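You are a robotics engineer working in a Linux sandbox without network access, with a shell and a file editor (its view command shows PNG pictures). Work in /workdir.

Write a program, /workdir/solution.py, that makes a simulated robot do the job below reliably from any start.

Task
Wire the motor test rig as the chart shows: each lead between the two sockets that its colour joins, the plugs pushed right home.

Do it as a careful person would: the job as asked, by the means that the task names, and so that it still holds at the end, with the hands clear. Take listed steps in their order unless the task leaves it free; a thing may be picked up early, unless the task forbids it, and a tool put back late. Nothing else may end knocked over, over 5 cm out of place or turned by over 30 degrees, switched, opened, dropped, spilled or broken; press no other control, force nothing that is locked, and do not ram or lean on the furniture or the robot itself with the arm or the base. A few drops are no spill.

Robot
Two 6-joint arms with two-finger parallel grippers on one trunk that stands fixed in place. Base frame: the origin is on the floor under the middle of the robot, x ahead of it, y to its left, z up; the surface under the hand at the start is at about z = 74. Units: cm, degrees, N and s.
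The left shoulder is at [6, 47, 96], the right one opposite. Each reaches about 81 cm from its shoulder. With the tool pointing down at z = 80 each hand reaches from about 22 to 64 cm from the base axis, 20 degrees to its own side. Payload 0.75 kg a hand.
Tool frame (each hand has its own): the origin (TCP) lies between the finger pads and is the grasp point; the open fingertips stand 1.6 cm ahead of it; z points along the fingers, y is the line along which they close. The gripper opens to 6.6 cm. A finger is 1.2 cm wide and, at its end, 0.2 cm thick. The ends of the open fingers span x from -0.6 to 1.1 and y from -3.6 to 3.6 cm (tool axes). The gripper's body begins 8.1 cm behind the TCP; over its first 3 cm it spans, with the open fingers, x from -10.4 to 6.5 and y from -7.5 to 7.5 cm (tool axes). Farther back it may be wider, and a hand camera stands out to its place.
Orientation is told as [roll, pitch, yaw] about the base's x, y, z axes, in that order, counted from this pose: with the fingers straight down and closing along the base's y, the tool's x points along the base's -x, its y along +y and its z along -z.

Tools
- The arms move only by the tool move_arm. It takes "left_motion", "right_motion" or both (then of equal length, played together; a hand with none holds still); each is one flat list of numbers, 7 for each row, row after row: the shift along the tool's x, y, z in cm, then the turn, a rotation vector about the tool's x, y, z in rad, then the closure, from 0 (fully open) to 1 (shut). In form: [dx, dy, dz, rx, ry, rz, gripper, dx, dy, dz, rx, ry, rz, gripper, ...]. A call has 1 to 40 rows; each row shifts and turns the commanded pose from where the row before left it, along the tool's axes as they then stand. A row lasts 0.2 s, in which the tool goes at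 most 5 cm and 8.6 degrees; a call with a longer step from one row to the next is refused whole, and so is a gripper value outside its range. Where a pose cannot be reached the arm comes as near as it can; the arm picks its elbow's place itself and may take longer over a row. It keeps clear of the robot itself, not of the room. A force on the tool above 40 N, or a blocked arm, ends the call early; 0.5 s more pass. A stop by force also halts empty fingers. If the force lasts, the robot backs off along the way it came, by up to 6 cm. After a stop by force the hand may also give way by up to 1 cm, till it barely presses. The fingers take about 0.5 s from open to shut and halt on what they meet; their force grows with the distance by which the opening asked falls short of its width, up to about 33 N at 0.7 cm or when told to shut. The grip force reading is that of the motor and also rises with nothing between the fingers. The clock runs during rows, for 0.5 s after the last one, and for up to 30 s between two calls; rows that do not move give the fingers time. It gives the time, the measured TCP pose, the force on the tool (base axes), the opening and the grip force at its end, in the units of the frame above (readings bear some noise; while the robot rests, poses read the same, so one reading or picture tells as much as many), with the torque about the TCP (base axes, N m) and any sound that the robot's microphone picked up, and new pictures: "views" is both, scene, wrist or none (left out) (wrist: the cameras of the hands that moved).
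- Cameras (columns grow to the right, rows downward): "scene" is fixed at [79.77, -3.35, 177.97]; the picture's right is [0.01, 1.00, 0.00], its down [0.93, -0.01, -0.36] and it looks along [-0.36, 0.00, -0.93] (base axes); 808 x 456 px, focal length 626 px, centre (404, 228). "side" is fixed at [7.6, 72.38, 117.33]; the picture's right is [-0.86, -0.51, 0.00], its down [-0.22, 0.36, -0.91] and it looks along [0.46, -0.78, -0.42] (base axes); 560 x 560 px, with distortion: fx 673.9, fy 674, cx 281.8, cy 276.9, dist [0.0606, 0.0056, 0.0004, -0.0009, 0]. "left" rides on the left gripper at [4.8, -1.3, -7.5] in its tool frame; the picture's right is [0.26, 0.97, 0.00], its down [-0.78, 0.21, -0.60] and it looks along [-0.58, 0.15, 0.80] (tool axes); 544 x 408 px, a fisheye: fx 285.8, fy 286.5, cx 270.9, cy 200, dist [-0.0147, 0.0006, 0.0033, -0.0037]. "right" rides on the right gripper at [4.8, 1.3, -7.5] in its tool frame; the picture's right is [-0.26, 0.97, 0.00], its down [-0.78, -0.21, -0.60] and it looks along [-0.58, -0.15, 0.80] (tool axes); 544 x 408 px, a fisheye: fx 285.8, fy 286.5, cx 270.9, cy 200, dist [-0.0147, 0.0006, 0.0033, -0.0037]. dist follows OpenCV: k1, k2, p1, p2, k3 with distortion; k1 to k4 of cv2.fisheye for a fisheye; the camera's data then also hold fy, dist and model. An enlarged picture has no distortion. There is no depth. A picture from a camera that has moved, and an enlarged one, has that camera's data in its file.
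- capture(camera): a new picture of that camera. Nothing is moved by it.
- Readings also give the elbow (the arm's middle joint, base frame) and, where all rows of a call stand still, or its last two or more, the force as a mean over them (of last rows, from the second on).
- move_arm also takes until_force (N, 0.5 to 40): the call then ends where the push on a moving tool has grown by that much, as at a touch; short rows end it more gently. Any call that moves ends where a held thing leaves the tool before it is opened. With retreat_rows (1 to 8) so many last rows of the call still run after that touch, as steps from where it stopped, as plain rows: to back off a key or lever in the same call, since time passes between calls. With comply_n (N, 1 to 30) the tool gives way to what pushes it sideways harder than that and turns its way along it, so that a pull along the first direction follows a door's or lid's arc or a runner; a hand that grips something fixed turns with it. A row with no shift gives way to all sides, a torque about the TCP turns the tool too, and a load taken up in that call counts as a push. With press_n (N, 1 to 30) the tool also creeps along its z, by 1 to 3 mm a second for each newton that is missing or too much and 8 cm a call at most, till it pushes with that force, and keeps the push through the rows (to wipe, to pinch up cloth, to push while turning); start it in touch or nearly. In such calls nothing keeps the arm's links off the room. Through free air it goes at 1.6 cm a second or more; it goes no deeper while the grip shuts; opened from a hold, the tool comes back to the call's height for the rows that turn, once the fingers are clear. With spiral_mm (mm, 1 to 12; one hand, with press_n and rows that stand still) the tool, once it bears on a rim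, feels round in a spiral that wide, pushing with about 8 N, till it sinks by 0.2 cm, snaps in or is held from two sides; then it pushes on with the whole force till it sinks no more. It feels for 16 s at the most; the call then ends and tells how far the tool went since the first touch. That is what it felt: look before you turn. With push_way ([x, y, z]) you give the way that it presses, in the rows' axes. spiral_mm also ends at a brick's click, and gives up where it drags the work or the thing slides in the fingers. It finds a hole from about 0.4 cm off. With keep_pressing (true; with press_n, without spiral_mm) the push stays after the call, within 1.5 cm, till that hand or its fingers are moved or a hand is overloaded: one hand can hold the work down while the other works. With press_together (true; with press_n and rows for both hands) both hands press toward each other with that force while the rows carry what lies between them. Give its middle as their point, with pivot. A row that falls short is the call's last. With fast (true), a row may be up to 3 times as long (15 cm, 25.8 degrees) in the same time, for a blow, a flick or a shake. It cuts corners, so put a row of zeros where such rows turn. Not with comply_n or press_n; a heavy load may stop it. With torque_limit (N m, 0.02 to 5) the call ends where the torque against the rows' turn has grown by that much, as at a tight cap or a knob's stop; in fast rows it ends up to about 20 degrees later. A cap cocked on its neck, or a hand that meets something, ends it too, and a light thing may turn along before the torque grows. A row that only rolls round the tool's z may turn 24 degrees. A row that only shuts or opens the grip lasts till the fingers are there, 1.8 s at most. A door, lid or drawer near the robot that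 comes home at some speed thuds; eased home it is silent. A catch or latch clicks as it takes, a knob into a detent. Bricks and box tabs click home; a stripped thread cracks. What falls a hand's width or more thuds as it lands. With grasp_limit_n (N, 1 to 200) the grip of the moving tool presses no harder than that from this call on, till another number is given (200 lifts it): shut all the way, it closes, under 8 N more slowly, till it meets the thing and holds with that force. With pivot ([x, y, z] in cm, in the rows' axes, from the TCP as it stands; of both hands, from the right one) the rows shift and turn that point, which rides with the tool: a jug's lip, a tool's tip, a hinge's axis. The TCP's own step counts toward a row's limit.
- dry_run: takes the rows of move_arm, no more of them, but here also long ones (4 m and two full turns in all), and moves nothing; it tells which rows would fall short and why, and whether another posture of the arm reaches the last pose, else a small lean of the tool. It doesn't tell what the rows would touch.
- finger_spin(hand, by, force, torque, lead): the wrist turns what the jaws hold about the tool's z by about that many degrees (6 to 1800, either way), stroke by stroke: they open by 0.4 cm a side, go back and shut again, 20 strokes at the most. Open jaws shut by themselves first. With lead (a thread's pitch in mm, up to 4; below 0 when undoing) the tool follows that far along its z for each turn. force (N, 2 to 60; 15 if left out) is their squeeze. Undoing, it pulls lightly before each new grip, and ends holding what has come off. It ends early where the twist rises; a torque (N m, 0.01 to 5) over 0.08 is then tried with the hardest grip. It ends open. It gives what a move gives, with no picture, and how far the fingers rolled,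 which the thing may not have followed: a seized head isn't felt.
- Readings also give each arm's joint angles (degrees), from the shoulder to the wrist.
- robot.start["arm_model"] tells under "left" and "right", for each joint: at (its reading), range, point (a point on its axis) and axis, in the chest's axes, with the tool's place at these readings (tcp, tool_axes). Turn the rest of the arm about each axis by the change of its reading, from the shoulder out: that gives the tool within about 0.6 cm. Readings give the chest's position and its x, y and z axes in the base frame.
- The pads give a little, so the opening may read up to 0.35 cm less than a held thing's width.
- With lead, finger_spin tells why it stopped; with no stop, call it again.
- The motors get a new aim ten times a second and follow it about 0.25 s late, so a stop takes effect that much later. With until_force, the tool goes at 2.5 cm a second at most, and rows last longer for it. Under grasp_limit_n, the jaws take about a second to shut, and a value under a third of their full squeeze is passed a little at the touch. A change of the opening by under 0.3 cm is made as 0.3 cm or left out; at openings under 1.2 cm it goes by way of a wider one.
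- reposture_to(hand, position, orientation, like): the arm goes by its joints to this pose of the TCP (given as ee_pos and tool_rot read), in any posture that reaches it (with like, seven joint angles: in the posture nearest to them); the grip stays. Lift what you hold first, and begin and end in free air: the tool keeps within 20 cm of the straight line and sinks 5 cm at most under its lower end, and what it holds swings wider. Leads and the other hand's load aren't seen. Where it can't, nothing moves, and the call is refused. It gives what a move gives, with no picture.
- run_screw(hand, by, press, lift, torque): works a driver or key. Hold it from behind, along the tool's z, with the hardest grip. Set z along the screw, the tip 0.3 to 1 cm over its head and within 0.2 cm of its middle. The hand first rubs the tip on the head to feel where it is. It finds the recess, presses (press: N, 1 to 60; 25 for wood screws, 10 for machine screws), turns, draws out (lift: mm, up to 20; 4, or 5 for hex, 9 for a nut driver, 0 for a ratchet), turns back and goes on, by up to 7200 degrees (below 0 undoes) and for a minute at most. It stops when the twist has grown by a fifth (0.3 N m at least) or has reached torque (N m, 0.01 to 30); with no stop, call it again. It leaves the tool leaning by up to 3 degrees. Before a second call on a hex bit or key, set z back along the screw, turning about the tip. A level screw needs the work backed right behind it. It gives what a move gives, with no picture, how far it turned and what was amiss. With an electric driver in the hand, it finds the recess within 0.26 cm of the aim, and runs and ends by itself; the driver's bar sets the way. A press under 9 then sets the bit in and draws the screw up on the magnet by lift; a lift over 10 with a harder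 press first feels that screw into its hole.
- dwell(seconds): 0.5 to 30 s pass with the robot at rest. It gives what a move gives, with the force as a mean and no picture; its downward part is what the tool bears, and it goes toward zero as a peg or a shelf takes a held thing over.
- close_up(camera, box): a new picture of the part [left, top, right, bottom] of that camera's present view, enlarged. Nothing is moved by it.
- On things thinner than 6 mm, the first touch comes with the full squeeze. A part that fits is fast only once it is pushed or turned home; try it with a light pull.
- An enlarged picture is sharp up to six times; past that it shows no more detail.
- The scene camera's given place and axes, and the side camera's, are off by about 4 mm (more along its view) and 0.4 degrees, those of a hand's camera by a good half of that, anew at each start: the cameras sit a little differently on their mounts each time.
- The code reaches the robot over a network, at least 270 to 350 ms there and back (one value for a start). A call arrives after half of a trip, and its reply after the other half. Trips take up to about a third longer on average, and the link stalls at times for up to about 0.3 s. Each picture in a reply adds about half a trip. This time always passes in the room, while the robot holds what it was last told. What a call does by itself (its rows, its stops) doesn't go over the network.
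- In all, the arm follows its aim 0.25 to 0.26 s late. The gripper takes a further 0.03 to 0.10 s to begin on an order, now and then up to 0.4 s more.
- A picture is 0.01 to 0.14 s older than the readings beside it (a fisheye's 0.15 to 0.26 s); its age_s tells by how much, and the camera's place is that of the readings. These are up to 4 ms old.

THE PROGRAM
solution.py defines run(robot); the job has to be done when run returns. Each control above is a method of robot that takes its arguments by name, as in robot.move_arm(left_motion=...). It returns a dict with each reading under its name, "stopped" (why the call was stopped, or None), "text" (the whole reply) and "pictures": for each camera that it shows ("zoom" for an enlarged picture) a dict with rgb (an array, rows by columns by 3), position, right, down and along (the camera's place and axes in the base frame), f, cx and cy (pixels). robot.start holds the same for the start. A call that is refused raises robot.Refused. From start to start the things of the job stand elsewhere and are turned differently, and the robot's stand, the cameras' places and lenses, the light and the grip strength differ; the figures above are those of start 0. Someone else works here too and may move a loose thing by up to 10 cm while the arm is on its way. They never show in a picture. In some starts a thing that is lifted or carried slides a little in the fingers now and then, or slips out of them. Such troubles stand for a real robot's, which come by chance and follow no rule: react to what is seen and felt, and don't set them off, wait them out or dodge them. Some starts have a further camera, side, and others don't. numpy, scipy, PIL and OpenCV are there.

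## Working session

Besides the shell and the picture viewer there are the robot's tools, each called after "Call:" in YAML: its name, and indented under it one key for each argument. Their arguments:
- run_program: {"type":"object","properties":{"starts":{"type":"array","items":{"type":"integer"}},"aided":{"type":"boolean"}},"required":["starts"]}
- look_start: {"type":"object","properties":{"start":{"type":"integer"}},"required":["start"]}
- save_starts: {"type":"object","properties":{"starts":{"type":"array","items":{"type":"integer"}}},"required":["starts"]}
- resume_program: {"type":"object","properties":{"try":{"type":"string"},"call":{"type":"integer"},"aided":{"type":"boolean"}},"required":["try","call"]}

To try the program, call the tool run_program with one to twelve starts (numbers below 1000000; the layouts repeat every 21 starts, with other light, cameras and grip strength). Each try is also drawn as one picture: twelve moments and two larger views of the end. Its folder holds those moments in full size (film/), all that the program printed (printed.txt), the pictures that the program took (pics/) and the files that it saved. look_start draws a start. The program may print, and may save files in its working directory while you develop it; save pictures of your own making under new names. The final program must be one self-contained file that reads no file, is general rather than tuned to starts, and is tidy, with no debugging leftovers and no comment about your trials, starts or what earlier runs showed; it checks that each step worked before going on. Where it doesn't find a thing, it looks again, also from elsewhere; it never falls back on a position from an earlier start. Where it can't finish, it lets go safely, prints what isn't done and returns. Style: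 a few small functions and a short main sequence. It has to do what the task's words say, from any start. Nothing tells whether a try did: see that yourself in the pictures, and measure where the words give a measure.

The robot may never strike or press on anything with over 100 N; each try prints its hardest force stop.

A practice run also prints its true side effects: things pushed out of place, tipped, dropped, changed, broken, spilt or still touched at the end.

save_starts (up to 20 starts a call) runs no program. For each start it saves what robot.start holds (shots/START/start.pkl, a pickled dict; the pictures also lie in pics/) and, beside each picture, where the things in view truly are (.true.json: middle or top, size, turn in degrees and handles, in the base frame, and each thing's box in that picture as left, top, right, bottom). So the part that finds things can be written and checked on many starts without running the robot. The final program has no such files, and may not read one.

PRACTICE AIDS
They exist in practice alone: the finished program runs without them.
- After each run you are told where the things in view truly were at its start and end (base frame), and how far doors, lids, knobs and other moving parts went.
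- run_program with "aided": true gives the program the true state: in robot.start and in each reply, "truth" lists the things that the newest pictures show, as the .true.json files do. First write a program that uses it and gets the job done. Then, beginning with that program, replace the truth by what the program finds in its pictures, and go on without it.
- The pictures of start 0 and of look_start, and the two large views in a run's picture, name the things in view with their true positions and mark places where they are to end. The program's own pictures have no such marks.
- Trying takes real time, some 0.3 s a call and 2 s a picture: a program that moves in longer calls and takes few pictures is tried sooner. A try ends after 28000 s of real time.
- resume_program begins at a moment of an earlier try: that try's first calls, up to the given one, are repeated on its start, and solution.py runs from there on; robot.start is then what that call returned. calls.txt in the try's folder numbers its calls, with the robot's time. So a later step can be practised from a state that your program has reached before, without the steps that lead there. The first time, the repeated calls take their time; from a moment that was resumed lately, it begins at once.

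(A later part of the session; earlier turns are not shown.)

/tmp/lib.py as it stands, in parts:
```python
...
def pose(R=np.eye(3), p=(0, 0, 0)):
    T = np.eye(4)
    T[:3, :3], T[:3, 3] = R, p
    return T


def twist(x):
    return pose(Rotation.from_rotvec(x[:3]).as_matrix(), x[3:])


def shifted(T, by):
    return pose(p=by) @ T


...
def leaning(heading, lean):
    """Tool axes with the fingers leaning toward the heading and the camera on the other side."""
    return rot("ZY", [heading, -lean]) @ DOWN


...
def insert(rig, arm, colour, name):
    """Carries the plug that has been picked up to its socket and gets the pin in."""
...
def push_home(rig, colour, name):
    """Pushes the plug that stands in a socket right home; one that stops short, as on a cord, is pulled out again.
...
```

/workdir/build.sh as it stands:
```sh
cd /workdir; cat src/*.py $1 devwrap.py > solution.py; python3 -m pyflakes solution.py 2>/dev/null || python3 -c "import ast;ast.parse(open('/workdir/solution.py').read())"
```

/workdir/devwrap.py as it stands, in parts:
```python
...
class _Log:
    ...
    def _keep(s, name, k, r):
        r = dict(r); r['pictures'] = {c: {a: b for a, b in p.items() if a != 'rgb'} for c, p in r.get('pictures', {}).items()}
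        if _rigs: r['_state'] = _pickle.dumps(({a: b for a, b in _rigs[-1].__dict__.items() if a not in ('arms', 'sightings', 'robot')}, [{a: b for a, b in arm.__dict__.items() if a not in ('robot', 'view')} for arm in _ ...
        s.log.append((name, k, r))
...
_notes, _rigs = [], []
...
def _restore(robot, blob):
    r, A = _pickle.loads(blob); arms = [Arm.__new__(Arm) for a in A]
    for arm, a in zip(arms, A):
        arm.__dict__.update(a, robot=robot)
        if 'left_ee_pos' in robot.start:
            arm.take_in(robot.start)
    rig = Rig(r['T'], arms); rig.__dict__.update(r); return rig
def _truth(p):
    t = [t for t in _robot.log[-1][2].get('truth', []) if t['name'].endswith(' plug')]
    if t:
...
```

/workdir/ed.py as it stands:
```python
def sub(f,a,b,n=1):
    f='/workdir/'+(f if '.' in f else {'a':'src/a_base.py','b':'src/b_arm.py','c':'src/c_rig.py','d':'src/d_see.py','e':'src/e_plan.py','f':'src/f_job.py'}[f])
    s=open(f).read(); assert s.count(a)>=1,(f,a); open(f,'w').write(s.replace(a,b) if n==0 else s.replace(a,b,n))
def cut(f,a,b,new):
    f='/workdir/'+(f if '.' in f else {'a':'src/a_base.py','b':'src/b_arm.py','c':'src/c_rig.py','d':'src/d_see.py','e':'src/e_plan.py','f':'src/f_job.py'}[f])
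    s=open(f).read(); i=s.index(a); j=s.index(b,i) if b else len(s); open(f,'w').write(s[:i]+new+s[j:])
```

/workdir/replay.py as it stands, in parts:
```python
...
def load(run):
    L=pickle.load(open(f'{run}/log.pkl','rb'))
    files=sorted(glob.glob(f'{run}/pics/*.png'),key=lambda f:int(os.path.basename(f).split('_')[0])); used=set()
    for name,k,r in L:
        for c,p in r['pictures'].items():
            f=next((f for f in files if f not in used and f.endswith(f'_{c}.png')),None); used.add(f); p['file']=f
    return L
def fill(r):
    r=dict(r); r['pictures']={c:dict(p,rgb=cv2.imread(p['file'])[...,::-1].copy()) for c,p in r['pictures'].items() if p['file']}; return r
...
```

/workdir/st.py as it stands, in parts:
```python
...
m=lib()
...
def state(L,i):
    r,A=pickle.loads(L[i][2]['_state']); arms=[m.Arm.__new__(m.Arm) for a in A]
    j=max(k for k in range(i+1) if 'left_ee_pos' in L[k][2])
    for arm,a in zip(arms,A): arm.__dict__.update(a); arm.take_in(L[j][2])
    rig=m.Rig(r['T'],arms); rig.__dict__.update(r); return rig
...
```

Call:
run_program:
  starts: [22,25,26,27,30,31,35,36,37,39,40,41]
  aided: true

```text
start 22: the program ran to its end; ended at 164 s after 78 calls; force stops 0; side effects: none; picture: runs/030_start22/film.png
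truly, at the start (base frame, cm): red lead middle [61.2, 43.5, 74.2]; red plug middle [51.3, 38.3, 74.6], turned -51.0 degrees; red plug middle [53.9, 35.0, 74.6], turned -51.0 degrees; yellow lead middle [46.6, 29.8, 74.2]; yellow plug middle [35.7, 27.3, 74.6], turned -67.0 degrees; yellow plug middle [37.3, 23.4, 74.6], turned -67.0 degrees; green lead middle [54.7, 14.5, 74.2]; green plug middle [44.5, 19.1, 74.6], turned -104.0 degrees; green plug middle [43.5, 15.1, 74.6], turned -104.0 degrees; blue lead middle [40.0, -17.9, 74.2]; blue plug middle [33.8, -11.9, 74.6], turned -63.0 degrees; blue plug middle [35.7, -15.7, 74.6], turned -63.0 degrees; black lead middle [44.7, -39.8, 74.2]; black plug middle [36.6, -32.1, 74.6], turned -123.0 degrees; black plug middle [34.3, -35.6, 74.6], turned -123.0 degrees
truly, at the end (base frame, cm): red lead middle [61.2, 43.5, 74.2]; red plug middle [51.3, 38.3, 74.6], turned -51.0 degrees; red plug middle [53.9, 35.0, 74.6], turned -51.0 degrees; yellow lead middle [48.9, 5.5, 80.7]; yellow plug middle [41.4, 17.5, 74.8], turned 120.0 degrees; yellow plug middle [44.6, 0.6, 79.7], turned 179.0 degrees; green lead middle [54.7, 14.5, 74.2]; green plug middle [44.5, 19.1, 74.6], turned -104.0 degrees; green plug middle [43.5, 15.1, 74.6], turned -104.0 degrees; blue lead middle [40.0, -17.9, 74.2]; blue plug middle [33.8, -11.9, 74.6], turned -63.0 degrees; blue plug middle [35.7, -15.7, 74.6], turned -63.0 degrees; black lead middle [44.7, -39.8, 74.2]; black plug middle [36.6, -32.1, 74.6], turned -123.0 degrees; black plug middle [34.3, -35.6, 74.6], turned -123.0 degrees; wiring chart middle [76.6, -6.8, 87.3], turned -87.0 degrees
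EXC ^^^^^^^^^^^^^^^^^^^^^^^^^^^^^^^^^^^^^^^^^^^^^^^^^^^^^^^^^^^^^^^^^^^^^^^^^^^^^^^^^^^^^^^^^^^^^^^^^^^^
_pickle.PicklingError: Can't pickle <class '<run_path>.Arm'>: import of module '<run_path>' failed

start 25: the program ran to its end; ended at 178 s after 83 calls; force stops 0; side effects: none; picture: runs/030_start25/film.png
truly, at the start (base frame, cm): red lead middle [45.7, 15.6, 74.2]; red plug middle [34.7, 17.0, 74.6], turned -90.0 degrees; red plug middle [34.7, 12.8, 74.6], turned -90.0 degrees; yellow lead middle [65.4, 22.9, 74.2]; yellow plug middle [54.5, 20.4, 74.6], turned -66.0 degrees; yellow plug middle [56.1, 16.5, 74.6], turned -66.0 degrees; green lead middle [58.1, 10.8, 74.2]; green plug middle [47.1, 12.8, 74.6], turned -90.0 degrees; green plug middle [47.1, 8.7, 74.6], turned -90.0 degrees; blue lead middle [43.1, -27.4, 74.2]; blue plug middle [34.3, -20.1, 74.6], turned -105.0 degrees; blue plug middle [33.2, -24.1, 74.6], turned -105.0 degrees; black lead middle [70.4, -43.2, 74.2]; black plug middle [59.4, -41.3, 74.6], turned -89.0 degrees; black plug middle [59.5, -45.5, 74.6], turned -89.0 degrees; wiring chart middle [76.8, -1.7, 87.3], turned -90.0 degrees
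truly, at the end (base frame, cm): red lead middle [45.7, 15.6, 74.2]; red plug middle [34.7, 17.0, 74.6], turned -90.0 degrees; red plug middle [34.7, 12.8, 74.6], turned -90.0 degrees; yellow lead middle [53.1, 1.0, 80.5]; yellow plug middle [54.2, 15.8, 74.9], turned 154.0 degrees; yellow plug middle [44.6, -4.4, 79.7], turned -112.0 degrees; green lead middle [58.1, 10.8, 74.2]; green plug middle [47.1, 12.8, 74.6], turned -90.0 degrees; green plug middle [47.1, 8.7, 74.6], turned -90.0 degrees; blue lead middle [43.1, -27.4, 74.2]; blue plug middle [34.3, -20.1, 74.6], turned -105.0 degrees; blue plug middle [33.2, -24.1, 74.6], turned -105.0 degrees; black lead middle [70.4, -43.2, 74.2]; black plug middle [59.4, -41.3, 74.6], turned -89.0 degrees; black plug middle [59.5, -45.5, 74.6], turned -89.0 degrees; wiring chart middle [76.8, -1.7, 87.3], turned -90.0 degrees
EXC ^^^^^^^^^^^^^^^^^^^^^^^^^^^^^^^^^^^^^^^^^^^^^^^^^^^^^^^^^^^^^^^^^^^^^^^^^^^^^^^^^^^^^^^^^^^^^^^^^^^^
_pickle.PicklingError: Can't pickle <class '<run_path>.Arm'>: import of module '<run_path>' failed

start 26: the program ran to its end; ended at 166 s after 84 calls; force stops 0; side effects: none; picture: runs/030_start26/film.png
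truly, at the start (base frame, cm): red lead middle [48.1, 29.7, 74.2]; red plug middle [38.2, 35.0, 74.6], turned -107.0 degrees; red plug middle [36.9, 31.0, 74.6], turned -107.0 degrees; yellow lead middle [48.2, 15.2, 74.3]; yellow plug middle [37.6, 18.0, 74.6], turned -101.0 degrees; yellow plug middle [36.8, 13.8, 74.6], turned -101.0 degrees; green lead middle [55.6, 21.5, 74.2]; green plug middle [44.5, 19.8, 74.6], turned -71.0 degrees; green plug middle [45.9, 15.9, 74.6], turned -71.0 degrees; blue lead middle [48.6, -28.8, 74.2]; blue plug middle [38.1, -24.9, 74.6], turned -100.0 degrees; blue plug middle [37.4, -29.1, 74.6], turned -100.0 degrees; black lead middle [56.7, -38.4, 74.2]; black plug middle [46.6, -33.6, 74.6], turned -104.0 degrees; black plug middle [45.5, -37.7, 74.6], turned -104.0 degrees
truly, at the end (base frame, cm): red lead middle [48.1, 29.7, 74.2]; red plug middle [38.2, 35.0, 74.6], turned -107.0 degrees; red plug middle [36.9, 31.0, 74.6], turned -107.0 degrees; yellow lead middle [47.7, 7.3, 80.6]; yellow plug middle [38.0, 17.3, 74.8], turned 68.0 degrees; yellow plug middle [44.6, 0.6, 79.3], turned -99.0 degrees; green lead middle [55.6, 21.5, 74.2]; green plug middle [44.5, 19.8, 74.6], turned -71.0 degrees; green plug middle [45.9, 15.9, 74.6], turned -71.0 degrees; blue lead middle [48.6, -28.8, 74.2]; blue plug middle [38.1, -24.9, 74.6], turned -100.0 degrees; blue plug middle [37.4, -29.1, 74.6], turned -100.0 degrees; black lead middle [56.7, -38.4, 74.2]; black plug middle [46.6, -33.6, 74.6], turned -104.0 degrees; black plug middle [45.5, -37.7, 74.6], turned -104.0 degrees; wiring chart middle [79.6, -12.8, 87.3], turned -88.0 degrees
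EXC ^^^^^^^^^^^^^^^^^^^^^^^^^^^^^^^^^^^^^^^^^^^^^^^^^^^^^^^^^^^^^^^^^^^^^^^^^^^^^^^^^^^^^^^^^^^^^^^^^^^^
_pickle.PicklingError: Can't pickle <class '<run_path>.Arm'>: import of module '<run_path>' failed

start 27: the program ran to its end; ended at 209 s after 105 calls; force stops 0; side effects: none; picture: runs/030_start27/film.png
truly, at the start (base frame, cm): red lead middle [47.1, 15.8, 74.2]; red plug middle [37.6, 21.9, 74.6], turned -112.0 degrees; red plug middle [36.1, 18.0, 74.6], turned -112.0 degrees; yellow lead middle [67.5, 27.7, 74.3]; yellow plug middle [58.9, 29.0, 74.6], turned -114.0 degrees; yellow plug middle [57.2, 25.1, 74.6], turned -114.0 degrees; green lead middle [61.4, 19.0, 74.2]; green plug middle [50.1, 18.8, 74.6], turned -78.0 degrees; green plug middle [51.0, 14.7, 74.6], turned -78.0 degrees; blue lead middle [40.6, -19.7, 74.2]; blue plug middle [32.5, -13.6, 74.6], turned -68.0 degrees; blue plug middle [34.1, -17.5, 74.6], turned -68.0 degrees; black lead middle [55.8, -36.7, 74.2]; black plug middle [44.7, -34.8, 74.6], turned -89.0 degrees; black plug middle [44.8, -39.0, 74.6], turned -89.0 degrees
truly, at the end (base frame, cm): red lead middle [47.1, 15.8, 74.2]; red plug middle [37.6, 21.9, 74.6], turned -112.0 degrees; red plug middle [36.1, 18.0, 74.6], turned -112.0 degrees; yellow lead middle [52.4, 8.0, 79.3]; yellow plug middle [50.2, 21.2, 74.8], turned 169.0 degrees; yellow plug middle [44.6, 0.6, 79.8], turned -178.0 degrees; green lead middle [61.4, 19.0, 74.2]; green plug middle [50.1, 18.8, 74.6], turned -78.0 degrees; green plug middle [51.0, 14.7, 74.6], turned -78.0 degrees; blue lead middle [40.6, -19.7, 74.2]; blue plug middle [32.5, -13.6, 74.6], turned -68.0 degrees; blue plug middle [34.1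, -17.5, 74.6], turned -68.0 degrees; black lead middle [55.8, -36.7, 74.2]; black plug middle [44.7, -34.8, 74.6], turned -89.0 degrees; black plug middle [44.8, -39.0, 74.6], turned -89.0 degrees; wiring chart middle [82.2, 3.4, 87.3], turned -88.0 degrees
EXC ^^^^^^^^^^^^^^^^^^^^^^^^^^^^^^^^^^^^^^^^^^^^^^^^^^^^^^^^^^^^^^^^^^^^^^^^^^^^^^^^^^^^^^^^^^^^^^^^^^^^
_pickle.PicklingError: Can't pickle <class '<run_path>.Arm'>: import of module '<run_path>' failed

start 30: the program ran to its end; ended at 168 s after 89 calls; force stops 0; side effects: none; picture: runs/030_start30/film.png
truly, at the start (base frame, cm): red lead middle [60.7, 28.1, 74.2]; red plug middle [49.7, 30.4, 74.6], turned -91.0 degrees; red plug middle [49.6, 26.3, 74.6], turned -91.0 degrees; yellow lead middle [53.9, 15.6, 74.2]; yellow plug middle [42.7, 16.5, 74.6], turned -84.0 degrees; yellow plug middle [43.2, 12.3, 74.6], turned -84.0 degrees; green lead middle [58.8, 7.9, 74.2]; green plug middle [47.6, 8.4, 74.6], turned -82.0 degrees; green plug middle [48.2, 4.2, 74.6], turned -82.0 degrees; blue lead middle [62.4, -36.4, 74.3]; blue plug middle [53.9, -32.9, 74.6], turned -90.0 degrees; blue plug middle [53.9, -37.1, 74.6], turned -90.0 degrees; black lead middle [53.3, -48.7, 74.2]; black plug middle [42.3, -46.7, 74.6], turned -90.0 degrees; black plug middle [42.3, -50.9, 74.6], turned -90.0 degrees; wiring chart middle [76.6, -20.6, 87.3], turned -93.0 degrees
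truly, at the end (base frame, cm): red lead middle [60.7, 28.1, 74.2]; red plug middle [49.7, 30.4, 74.6], turned -91.0 degrees; red plug middle [49.6, 26.3, 74.6], turned -91.0 degrees; yellow lead middle [51.4, -5.0, 80.5]; yellow plug middle [45.7, 7.6, 75.5], turned -167.0 degrees; yellow plug middle [44.6, -9.4, 79.7], turned -120.0 degrees; green lead middle [58.8, 7.9, 74.2]; green plug middle [47.6, 8.4, 74.6], turned -81.0 degrees; green plug middle [48.2, 4.2, 74.6], turned -82.0 degrees; blue lead middle [62.4, -36.4, 74.3]; blue plug middle [53.9, -32.9, 74.6], turned -90.0 degrees; blue plug middle [53.9, -37.1, 74.6], turned -90.0 degrees; black lead middle [53.3, -48.7, 74.2]; black plug middle [42.3, -46.7, 74.6], turned -90.0 degrees; black plug middle [42.3, -50.9, 74.6], turned -90.0 degrees; wiring chart middle [76.6, -20.6, 87.3], turned -93.0 degrees
EXC ^^^^^^^^^^^^^^^^^^^^^^^^^^^^^^^^^^^^^^^^^^^^^^^^^^^^^^^^^^^^^^^^^^^^^^^^^^^^^^^^^^^^^^^^^^^^^^^^^^^^
_pickle.PicklingError: Can't pickle <class '<run_path>.Arm'>: import of module '<run_path>' failed

start 31: the program ran to its end; ended at 172 s after 85 calls; force stops 0; side effects: none; picture: runs/030_start31/film.png
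truly, at the start (base frame, cm): red lead middle [50.1, 39.5, 74.2]; red plug middle [41.4, 46.6, 74.6], turned -119.0 degrees; red plug middle [39.4, 42.9, 74.6], turned -119.0 degrees; yellow lead middle [45.0, 26.2, 74.2]; yellow plug middle [36.8, 23.2, 74.6], turned -94.0 degrees; yellow plug middle [36.5, 19.1, 74.6], turned -94.0 degrees; green lead middle [60.4, 26.4, 74.2]; green plug middle [50.4, 28.6, 74.6], turned -87.0 degrees; green plug middle [50.6, 24.4, 74.6], turned -87.0 degrees; blue lead middle [58.7, -22.1, 74.2]; blue plug middle [48.9, -16.7, 74.6], turned -108.0 degrees; blue plug middle [47.6, -20.7, 74.6], turned -108.0 degrees; black lead middle [63.6, -35.3, 74.2]; black plug middle [54.2, -29.1, 74.6], turned -113.0 degrees; black plug middle [52.6, -33.0, 74.6], turned -113.0 degrees
truly, at the end (base frame, cm): red lead middle [50.1, 39.5, 74.2]; red plug middle [41.4, 46.6, 74.6], turned -119.0 degrees; red plug middle [39.4, 42.9, 74.6], turned -119.0 degrees; yellow lead middle [47.7, 16.8, 81.6]; yellow plug middle [44.6, 10.6, 79.5], turned -81.0 degrees; yellow plug middle [37.3, 18.8, 74.6], turned -107.0 degrees; green lead middle [60.4, 26.4, 74.2]; green plug middle [50.4, 28.6, 74.6], turned -87.0 degrees; green plug middle [50.6, 24.4, 74.6], turned -87.0 degrees; blue lead middle [58.7, -22.1, 74.2]; blue plug middle [48.9, -16.7, 74.6], turned -108.0 degrees; blue plug middle [47.6, -20.7, 74.6], turned -108.0 degrees; black lead middle [63.6, -35.3, 74.2]; black plug middle [54.2, -29.1, 74.6], turned -113.0 degrees; black plug middle [52.6, -33.0, 74.6], turned -113.0 degrees; wiring chart middle [76.2, 10.2, 87.3], turned -87.0 degrees
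EXC ^^^^^^^^^^^^^^^^^^^^^^^^^^^^^^^^^^^^^^^^^^^^^^^^^^^^^^^^^^^^^^^^^^^^^^^^^^^^^^^^^^^^^^^^^^^^^^^^^^^^
_pickle.PicklingError: Can't pickle <class '<run_path>.Arm'>: import of module '<run_path>' failed

start 35: the program ran to its end; ended at 176 s after 82 calls; force stops 0; side effects: none; picture: runs/030_start35/film.png
truly, at the start (base frame, cm): red lead middle [46.4, 30.8, 74.2]; red plug middle [35.3, 33.0, 74.6], turned -90.0 degrees; red plug middle [35.3, 28.8, 74.6], turned -90.0 degrees; yellow lead middle [66.6, 24.4, 74.2]; yellow plug middle [55.3, 24.7, 74.6], turned -81.0 degrees; yellow plug middle [56.0, 20.5, 74.6], turned -81.0 degrees; green lead middle [41.2, 6.8, 75.9]; green plug middle [34.0, 6.7, 74.6], turned -112.0 degrees; green plug middle [32.5, 2.8, 74.6], turned -112.0 degrees; blue lead middle [47.0, -31.0, 74.2]; blue plug middle [37.4, -25.3, 74.6], turned -110.0 degrees; blue plug middle [35.9, -29.3, 74.6], turned -110.0 degrees; black lead middle [66.5, -36.1, 74.2]; black plug middle [55.3, -37.0, 74.6], turned -74.0 degrees; black plug middle [56.5, -41.1, 74.6], turned -74.0 degrees
truly, at the end (base frame, cm): red lead middle [46.4, 30.8, 74.2]; red plug middle [35.3, 33.0, 74.6], turned -90.0 degrees; red plug middle [35.3, 28.8, 74.6], turned -90.0 degrees; yellow lead middle [51.4, 5.2, 80.5]; yellow plug middle [46.9, 18.2, 74.8], turned -176.0 degrees; yellow plug middle [44.6, 0.6, 79.8], turned -176.0 degrees; green lead middle [41.2, 6.8, 75.9]; green plug middle [34.0, 6.7, 74.6], turned -112.0 degrees; green plug middle [32.5, 2.8, 74.6], turned -112.0 degrees; blue lead middle [47.0, -31.0, 74.2]; blue plug middle [37.4, -25.3, 74.6], turned -110.0 degrees; blue plug middle [35.9,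 -29.3, 74.6], turned -110.0 degrees; black lead middle [66.5, -36.1, 74.2]; black plug middle [55.3, -37.0, 74.6], turned -74.0 degrees; black plug middle [56.5, -41.1, 74.6], turned -74.0 degrees; wiring chart middle [78.2, -4.1, 87.3], turned -81.0 degrees
EXC ^^^^^^^^^^^^^^^^^^^^^^^^^^^^^^^^^^^^^^^^^^^^^^^^^^^^^^^^^^^^^^^^^^^^^^^^^^^^^^^^^^^^^^^^^^^^^^^^^^^^
_pickle.PicklingError: Can't pickle <class '<run_path>.Arm'>: import of module '<run_path>' failed

start 36: the program ran to its end; ended at 171 s after 82 calls; force stops 0; side effects: none; picture: runs/030_start36/film.png
truly, at the start (base frame, cm): red lead middle [51.6, 27.0, 74.2]; red plug middle [42.2, 33.1, 74.6], turned -112.0 degrees; red plug middle [40.6, 29.2, 74.6], turned -112.0 degrees; yellow lead middle [48.0, 9.6, 74.2]; yellow plug middle [38.5, 15.6, 74.6], turned -112.0 degrees; yellow plug middle [36.9, 11.7, 74.6], turned -112.0 degrees; green lead middle [45.2, 7.6, 74.5]; green plug middle [35.4, 6.3, 74.6], turned -93.0 degrees; green plug middle [35.2, 2.1, 74.6], turned -93.0 degrees; blue lead middle [47.0, -27.0, 75.0]; blue plug middle [36.2, -28.0, 74.6], turned -69.0 degrees; blue plug middle [37.7, -31.9, 74.6], turned -69.0 degrees; black lead middle [58.1, -33.9, 74.2]; black plug middle [47.0, -32.0, 74.6], turned -89.0 degrees; black plug middle [47.1, -36.2, 74.6], turned -89.0 degrees
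truly, at the end (base frame, cm): red lead middle [51.6, 27.0, 74.2]; red plug middle [42.2, 33.1, 74.6], turned -112.0 degrees; red plug middle [40.6, 29.2, 74.6], turned -112.0 degrees; yellow lead middle [48.6, 0.2, 80.7]; yellow plug middle [40.6, 12.3, 74.8], turned 90.0 degrees; yellow plug middle [44.6, -4.4, 79.8], turned -110.0 degrees; green lead middle [45.5, 6.9, 74.6]; green plug middle [35.6, 6.2, 74.6], turned -92.0 degrees; green plug middle [35.2, 1.8, 74.6], turned -94.0 degrees; blue lead middle [47.0, -27.0, 75.0]; blue plug middle [36.2, -28.0, 74.6], turned -69.0 degrees; blue plug middle [37.7, -31.9, 74.6], turned -69.0 degrees; black lead middle [58.1, -33.9, 74.2]; black plug middle [47.0, -32.0, 74.6], turned -89.0 degrees; black plug middle [47.1, -36.2, 74.6], turned -89.0 degrees; wiring chart middle [79.8, -12.6, 87.3], turned -97.0 degrees
EXC ^^^^^^^^^^^^^^^^^^^^^^^^^^^^^^^^^^^^^^^^^^^^^^^^^^^^^^^^^^^^^^^^^^^^^^^^^^^^^^^^^^^^^^^^^^^^^^^^^^^^
_pickle.PicklingError: Can't pickle <class '<run_path>.Arm'>: import of module '<run_path>' failed

start 37: the program ran to its end; ended at 168 s after 81 calls; force stops 1, the hardest at 40 N; side effects: none; picture: runs/030_start37/film.png
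truly, at the start (base frame, cm): red lead middle [46.7, 17.1, 74.2]; red plug middle [36.0, 20.5, 74.6], turned -97.0 degrees; red plug middle [35.5, 16.3, 74.6], turned -97.0 degrees; yellow lead middle [58.2, 15.9, 74.3]; yellow plug middle [48.6, 21.5, 74.6], turned -110.0 degrees; yellow plug middle [47.0, 17.7, 74.6], turned -107.0 degrees; green lead middle [44.1, 5.3, 76.7]; green plug middle [34.9, 1.2, 74.6], turned -61.0 degrees; green plug middle [37.0, -2.4, 74.6], turned -61.0 degrees; blue lead middle [41.9, -25.8, 74.2]; blue plug middle [35.1, -17.7, 74.6], turned -87.0 degrees; blue plug middle [35.3, -21.9, 74.6], turned -87.0 degrees; black lead middle [65.1, -38.5, 74.2]; black plug middle [54.0, -36.5, 74.6], turned -87.0 degrees; black plug middle [54.2, -40.7, 74.6], turned -87.0 degrees; wiring chart middle [79.8, -14.9, 87.3], turned -87.0 degrees
truly, at the end (base frame, cm): red lead middle [46.7, 17.0, 74.2]; red plug middle [36.0, 20.5, 74.6], turned -97.0 degrees; red plug middle [35.5, 16.3, 74.6], turned -97.0 degrees; yellow lead middle [50.9, 3.8, 80.5]; yellow plug middle [48.0, 19.0, 75.0], turned 166.0 degrees; yellow plug middle [44.6, -4.4, 79.7], turned -129.0 degrees; green lead middle [44.0, 5.6, 76.5]; green plug middle [34.9, 1.2, 74.6], turned -60.0 degrees; green plug middle [37.0, -2.4, 74.6], turned -60.0 degrees; blue lead middle [41.9, -25.8, 74.2]; blue plug middle [35.1, -17.7, 74.6], turned -87.0 degrees; blue plug middle [35.3, -21.9, 74.6], turned -87.0 degrees; black lead middle [65.1, -38.5, 74.2]; black plug middle [54.0, -36.5, 74.6], turned -87.0 degrees; black plug middle [54.2, -40.7, 74.6], turned -87.0 degrees; wiring chart middle [79.8, -14.9, 87.3], turned -87.0 degrees
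EXC ^^^^^^^^^^^^^^^^^^^^^^^^^^^^^^^^^^^^^^^^^^^^^^^^^^^^^^^^^^^^^^^^^^^^^^^^^^^^^^^^^^^^^^^^^^^^^^^^^^^^
_pickle.PicklingError: Can't pickle <class '<run_path>.Arm'>: import of module '<run_path>' failed

start 39: the program ran to its end; ended at 176 s after 84 calls; force stops 0; side effects: none; picture: runs/030_start39/film.png
truly, at the start (base frame, cm): red lead middle [44.6, 25.4, 74.2]; red plug middle [35.8, 31.2, 74.6], turned -125.0 degrees; red plug middle [33.4, 27.7, 74.6], turned -125.0 degrees; yellow lead middle [57.9, 14.6, 74.2]; yellow plug middle [49.0, 21.5, 74.6], turned -117.0 degrees; yellow plug middle [47.1, 17.7, 74.6], turned -117.0 degrees; green lead middle [43.8, 8.3, 74.2]; green plug middle [32.8, 10.6, 74.6], turned -91.0 degrees; green plug middle [32.7, 6.4, 74.6], turned -91.0 degrees; blue lead middle [41.0, -25.5, 74.2]; blue plug middle [32.8, -17.5, 74.6], turned -103.0 degrees; blue plug middle [31.9, -21.6, 74.6], turned -103.0 degrees; black lead middle [51.6, -38.4, 74.2]; black plug middle [42.8, -31.4, 74.6], turned -118.0 degrees; black plug middle [40.9, -35.1, 74.6], turned -118.0 degrees
truly, at the end (base frame, cm): red lead middle [44.6, 25.4, 74.2]; red plug middle [35.8, 31.2, 74.6], turned -125.0 degrees; red plug middle [33.4, 27.7, 74.6], turned -125.0 degrees; yellow lead middle [52.0, -1.9, 80.5]; yellow plug middle [46.6, 10.1, 75.1], turned -169.0 degrees; yellow plug middle [44.6, -4.4, 79.8], turned -113.0 degrees; green lead middle [43.8, 8.2, 74.2]; green plug middle [32.8, 10.6, 74.6], turned -91.0 degrees; green plug middle [32.7, 6.4, 74.6], turned -91.0 degrees; blue lead middle [41.0, -25.5, 74.2]; blue plug middle [32.8, -17.5, 74.6], turned -103.0 degrees; blue plug middle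 [31.9, -21.6, 74.6], turned -103.0 degrees; black lead middle [51.6, -38.4, 74.2]; black plug middle [42.8, -31.4, 74.6], turned -118.0 degrees; black plug middle [40.9, -35.1, 74.6], turned -118.0 degrees; wiring chart middle [76.9, -1.9, 87.3], turned -86.0 degrees
EXC ^^^^^^^^^^^^^^^^^^^^^^^^^^^^^^^^^^^^^^^^^^^^^^^^^^^^^^^^^^^^^^^^^^^^^^^^^^^^^^^^^^^^^^^^^^^^^^^^^^^^
_pickle.PicklingError: Can't pickle <class '<run_path>.Arm'>: import of module '<run_path>' failed

start 40: the program ran to its end; ended at 170 s after 84 calls; force stops 0; side effects: none; picture: runs/030_start40/film.png
truly, at the start (base frame, cm): red lead middle [50.9, 30.5, 74.2]; red plug middle [41.8, 35.8, 74.6], turned -122.0 degrees; red plug middle [39.5, 32.2, 74.6], turned -122.0 degrees; yellow lead middle [66.4, 24.7, 74.2]; yellow plug middle [56.8, 26.9, 74.6], turned -91.0 degrees; yellow plug middle [56.7, 22.7, 74.6], turned -91.0 degrees; green lead middle [47.1, 12.3, 74.2]; green plug middle [37.9, 16.3, 74.6], turned -123.0 degrees; green plug middle [35.6, 12.8, 74.6], turned -123.0 degrees; blue lead middle [41.5, -23.8, 74.2]; blue plug middle [33.1, -16.3, 74.6], turned -123.0 degrees; blue plug middle [30.9, -20.0, 74.6], turned -120.0 degrees; black lead middle [43.6, -31.7, 74.2]; black plug middle [33.1, -28.2, 74.6], turned -100.0 degrees; black plug middle [32.3, -32.3, 74.6], turned -93.0 degrees
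truly, at the end (base frame, cm): red lead middle [50.9, 30.5, 74.2]; red plug middle [41.8, 35.8, 74.6], turned -122.0 degrees; red plug middle [39.5, 32.2, 74.6], turned -122.0 degrees; yellow lead middle [52.8, 5.7, 79.8]; yellow plug middle [52.8, 21.4, 74.7], turned 171.0 degrees; yellow plug middle [44.6, 0.6, 79.3], turned -98.0 degrees; green lead middle [47.1, 12.3, 74.2]; green plug middle [37.9, 16.3, 74.6], turned -123.0 degrees; green plug middle [35.6, 12.8, 74.6], turned -123.0 degrees; blue lead middle [41.5, -23.8, 74.2]; blue plug middle [33.1, -16.3, 74.6], turned -123.0 degrees; blue plug middle [30.9, -20.0, 74.6], turned -120.0 degrees; black lead middle [43.6, -31.7, 74.2]; black plug middle [33.1, -28.2, 74.6], turned -100.0 degrees; black plug middle [32.3, -32.3, 74.6], turned -93.0 degrees; wiring chart middle [79.3, 7.5, 87.3], turned -97.0 degrees
EXC ^^^^^^^^^^^^^^^^^^^^^^^^^^^^^^^^^^^^^^^^^^^^^^^^^^^^^^^^^^^^^^^^^^^^^^^^^^^^^^^^^^^^^^^^^^^^^^^^^^^^
_pickle.PicklingError: Can't pickle <class '<run_path>.Arm'>: import of module '<run_path>' failed

start 41: the program ran to its end; ended at 135 s after 70 calls; force stops 0; side effects: none; picture: runs/030_start41/film.png
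truly, at the start (base frame, cm): red lead middle [68.6, 37.5, 74.2]; red plug middle [57.4, 38.4, 74.6], turned -84.0 degrees; red plug middle [57.9, 34.3, 74.6], turned -84.0 degrees; yellow lead middle [47.7, 25.4, 74.2]; yellow plug middle [36.9, 22.5, 74.6], turned -64.0 degrees; yellow plug middle [38.7, 18.7, 74.6], turned -64.0 degrees; green lead middle [44.3, 11.0, 74.6]; green plug middle [37.0, 8.6, 74.6], turned -106.0 degrees; green plug middle [35.8, 4.6, 74.6], turned -106.0 degrees; blue lead middle [61.9, -27.3, 74.3]; blue plug middle [57.4, -25.6, 74.6], turned -52.0 degrees; blue plug middle [59.8, -28.9, 74.6], turned -54.0 degrees; black lead middle [48.6, -27.2, 74.2]; black plug middle [37.4, -27.7, 74.6], turned -77.0 degrees; black plug middle [38.3, -31.8, 74.6], turned -77.0 degrees
truly, at the end (base frame, cm): red lead middle [68.6, 37.5, 74.2]; red plug middle [57.4, 38.4, 74.6], turned -84.0 degrees; red plug middle [57.9, 34.3, 74.6], turned -84.0 degrees; yellow lead middle [50.0, 5.7, 80.1]; yellow plug middle [40.7, 15.7, 74.7], turned -144.0 degrees; yellow plug middle [44.6, 0.6, 79.3], turned -176.0 degrees; green lead middle [44.3, 11.0, 74.6]; green plug middle [37.0, 8.6, 74.6], turned -106.0 degrees; green plug middle [35.8, 4.6, 74.6], turned -106.0 degrees; blue lead middle [61.9, -27.3, 74.3]; blue plug middle [57.4, -25.6, 74.6], turned -52.0 degrees; blue plug middle [59.8, -28.9, 74.6], turned -54.0 degrees; black lead middle [48.6, -27.2, 74.2]; black plug middle [37.4, -27.7, 74.6], turned -77.0 degrees; black plug middle [38.3, -31.8, 74.6], turned -77.0 degrees; wiring chart middle [75.9, -17.1, 87.3], turned -92.0 degrees
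EXC ^^^^^^^^^^^^^^^^^^^^^^^^^^^^^^^^^^^^^^^^^^^^^^^^^^^^^^^^^^^^^^^^^^^^^^^^^^^^^^^^^^^^^^^^^^^^^^^^^^^^
_pickle.PicklingError: Can't pickle <class '<run_path>.Arm'>: import of module '<run_path>' failed
```

```bash
cd /workdir && python3 - <<'E'
from ed import *
sub('devwrap.py',"({a: b for a, b in _rigs[-1].__dict__.items() if a not in ('arms', 'sightings', 'robot')}","({a: {n: (x.side, h) for n, (x, h) in b.items()} if a == 'entered' else b for a, b in _rigs[-1].__dict__.items() if a not in ('arms', 'sightings', 'robot')}")
sub('devwrap.py',"rig.__dict__.update(r); return rig","rig.__dict__.update(r)\n    rig.entered = {n: (arms[s == 'right'], h) for n, (s, h) in rig.entered.items()} if isinstance(rig.entered, dict) else {}\n    return rig")
E
sh build.sh; cat > t_fake.py <<'E'
from st import *
m.dbg=lambda *a:print(*[np.round(x,2) if isinstance(x,(float,np.ndarray)) else x for x in a]); m._truth=lambda p:''
L=load('runs/029_start9'); i=480
rig=state(L,i); rig.entered={}; rig.snags=dict.fromkeys(m.SOCKETS,1); arm=rig.arms[1]
class R:
    Refused=KeyError
    def move_arm(s,**k):
        T=s.T
        for r in np.reshape(k['right_motion'],(-1,7)): T=T@m.twist(np.r_[r[3:6],r[:3]])
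        if 'press_n' in k: T=m.shifted(T,(-1.3 if 'spiral_mm' in k else -.3)*m.UP); 
        s.T=T
        return dict(right_tool_rot=m.Rotation.from_matrix(T[:3,:3]@m.DOWN).as_euler('xyz',True),right_ee_pos=T[:3,3],right_gripper_width=1.04,right_wrist_force=[0,0,2],text='',stopped=None)
    def close_up(s,**k): return fill(L[next(s.it)][2])
arm.robot=R(); arm.robot.T=arm.aim=arm.reading; arm.robot.it=iter([480,480,485,500,513,525,536,536])
try:
    m.insert(rig,arm,'green','METER COM'); m.push_home(rig,'green','METER COM')
except m.Setback as e: print('SETBACK',e)
print(rig.entered.keys(),rig.snags['METER COM'])
E
python3 t_fake.py | cut -c1-130
```

```text
held 0.57 1.04 [ 0.26 -0.02  0.  ] [ 0.72  1.05 -0.06] 
seat METER COM 0.64 10.0
held 0.49 1.04 [ 0.29 -0.02  0.08] [ 1.75  0.46 -0.32] 
side [-2.03  2.23  3.05] 0.59
settle 2 [0.04 0.01 0.04] [ 0.   -0.11 -0.07]
settle 2 [ 0.02  0.   -0.21] [ 0.09 -0.23 -0.03]
held 0.65 1.04 [ 0.43 -0.17  0.2 ] [1.22 0.95 0.07] 
way 0.82 [0.26 0.7  0.  ] [0.02 0.04 0.01] 
settle 2 [ 0.02  0.   -0.2 ] [ 0.01 -0.23 -0.03]
spiral [-0.17 -0.08 -0.85] [0 0 2] 
  bear 14 [ 53.42 -12.69  75.49] [0 0 2] False 
held 0.11 1.04 [ 0.39 -0.07  0.23] [ 1.02  0.83 -0.02] 
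SETBACK the plug toppled in the fingers
dict_keys([]) 1
```

```bash
cd /workdir && cat >> t_fake.py <<'E'
rig.entered['METER COM']=arm,m.pose(m.leaning(10,0),(54.35,-12.06,78.13)); arm.robot.it=iter([500,513,525,536,536])
try: m.push_home(rig,'green','METER COM')
except m.Setback as e: print('SETBACK',e)
print(rig.entered.keys(),rig.snags['METER COM'])
E
python3 t_fake.py | tail -n +13 | grep -v settle | cut -c1-130; python3 -m pyflakes --version
```

```text
SETBACK the plug toppled in the fingers
dict_keys([]) 1
gap METER_COM green 0.49 0.38 [ 54.35 -12.06  78.13] [-0.02  0.01  0.25] [0.66 0.05 0.  ] 0.25 
regrasp 0 1.04 [ 0.04  0.07 -1.09] 
  bear 14 [ 53.63 -12.54  75.24] [0 0 2] False 
gap METER_COM green 0.52 0.32 [ 54.35 -12.06  78.13] [-0.1  -0.02  0.19] [0.4  0.03 0.  ] 0.17 
regrasp 0 1.04 [ 0.01  0.08 -1.1 ] 
  bear 14 [ 53.6  -12.53  75.23] [0 0 2] False 
gap METER_COM green 0.53 0.31 [ 54.35 -12.06  78.13] [-0.09 -0.02  0.19] [0.41 0.04 0.  ] 0.17 
regrasp 0 1.04 [ 0.    0.08 -1.1 ] 
  bear 14 [ 53.59 -12.53  75.23] [0 0 2] False 
gap METER_COM green 0.52 0.3 [ 54.35 -12.06  78.13] [-0.12 -0.02  0.23] [0.46 0.06 0.  ] 0.21 
regrasp 0 1.04 [ 0.    0.08 -1.1 ] 
  bear -10 [ 55.07 -11.46  78.86] [0 0 2] False 
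PULLED -0.73 1.04 
SETBACK the plug stops short of home
dict_keys([]) 2
python3.13: No module named pyflakes
```

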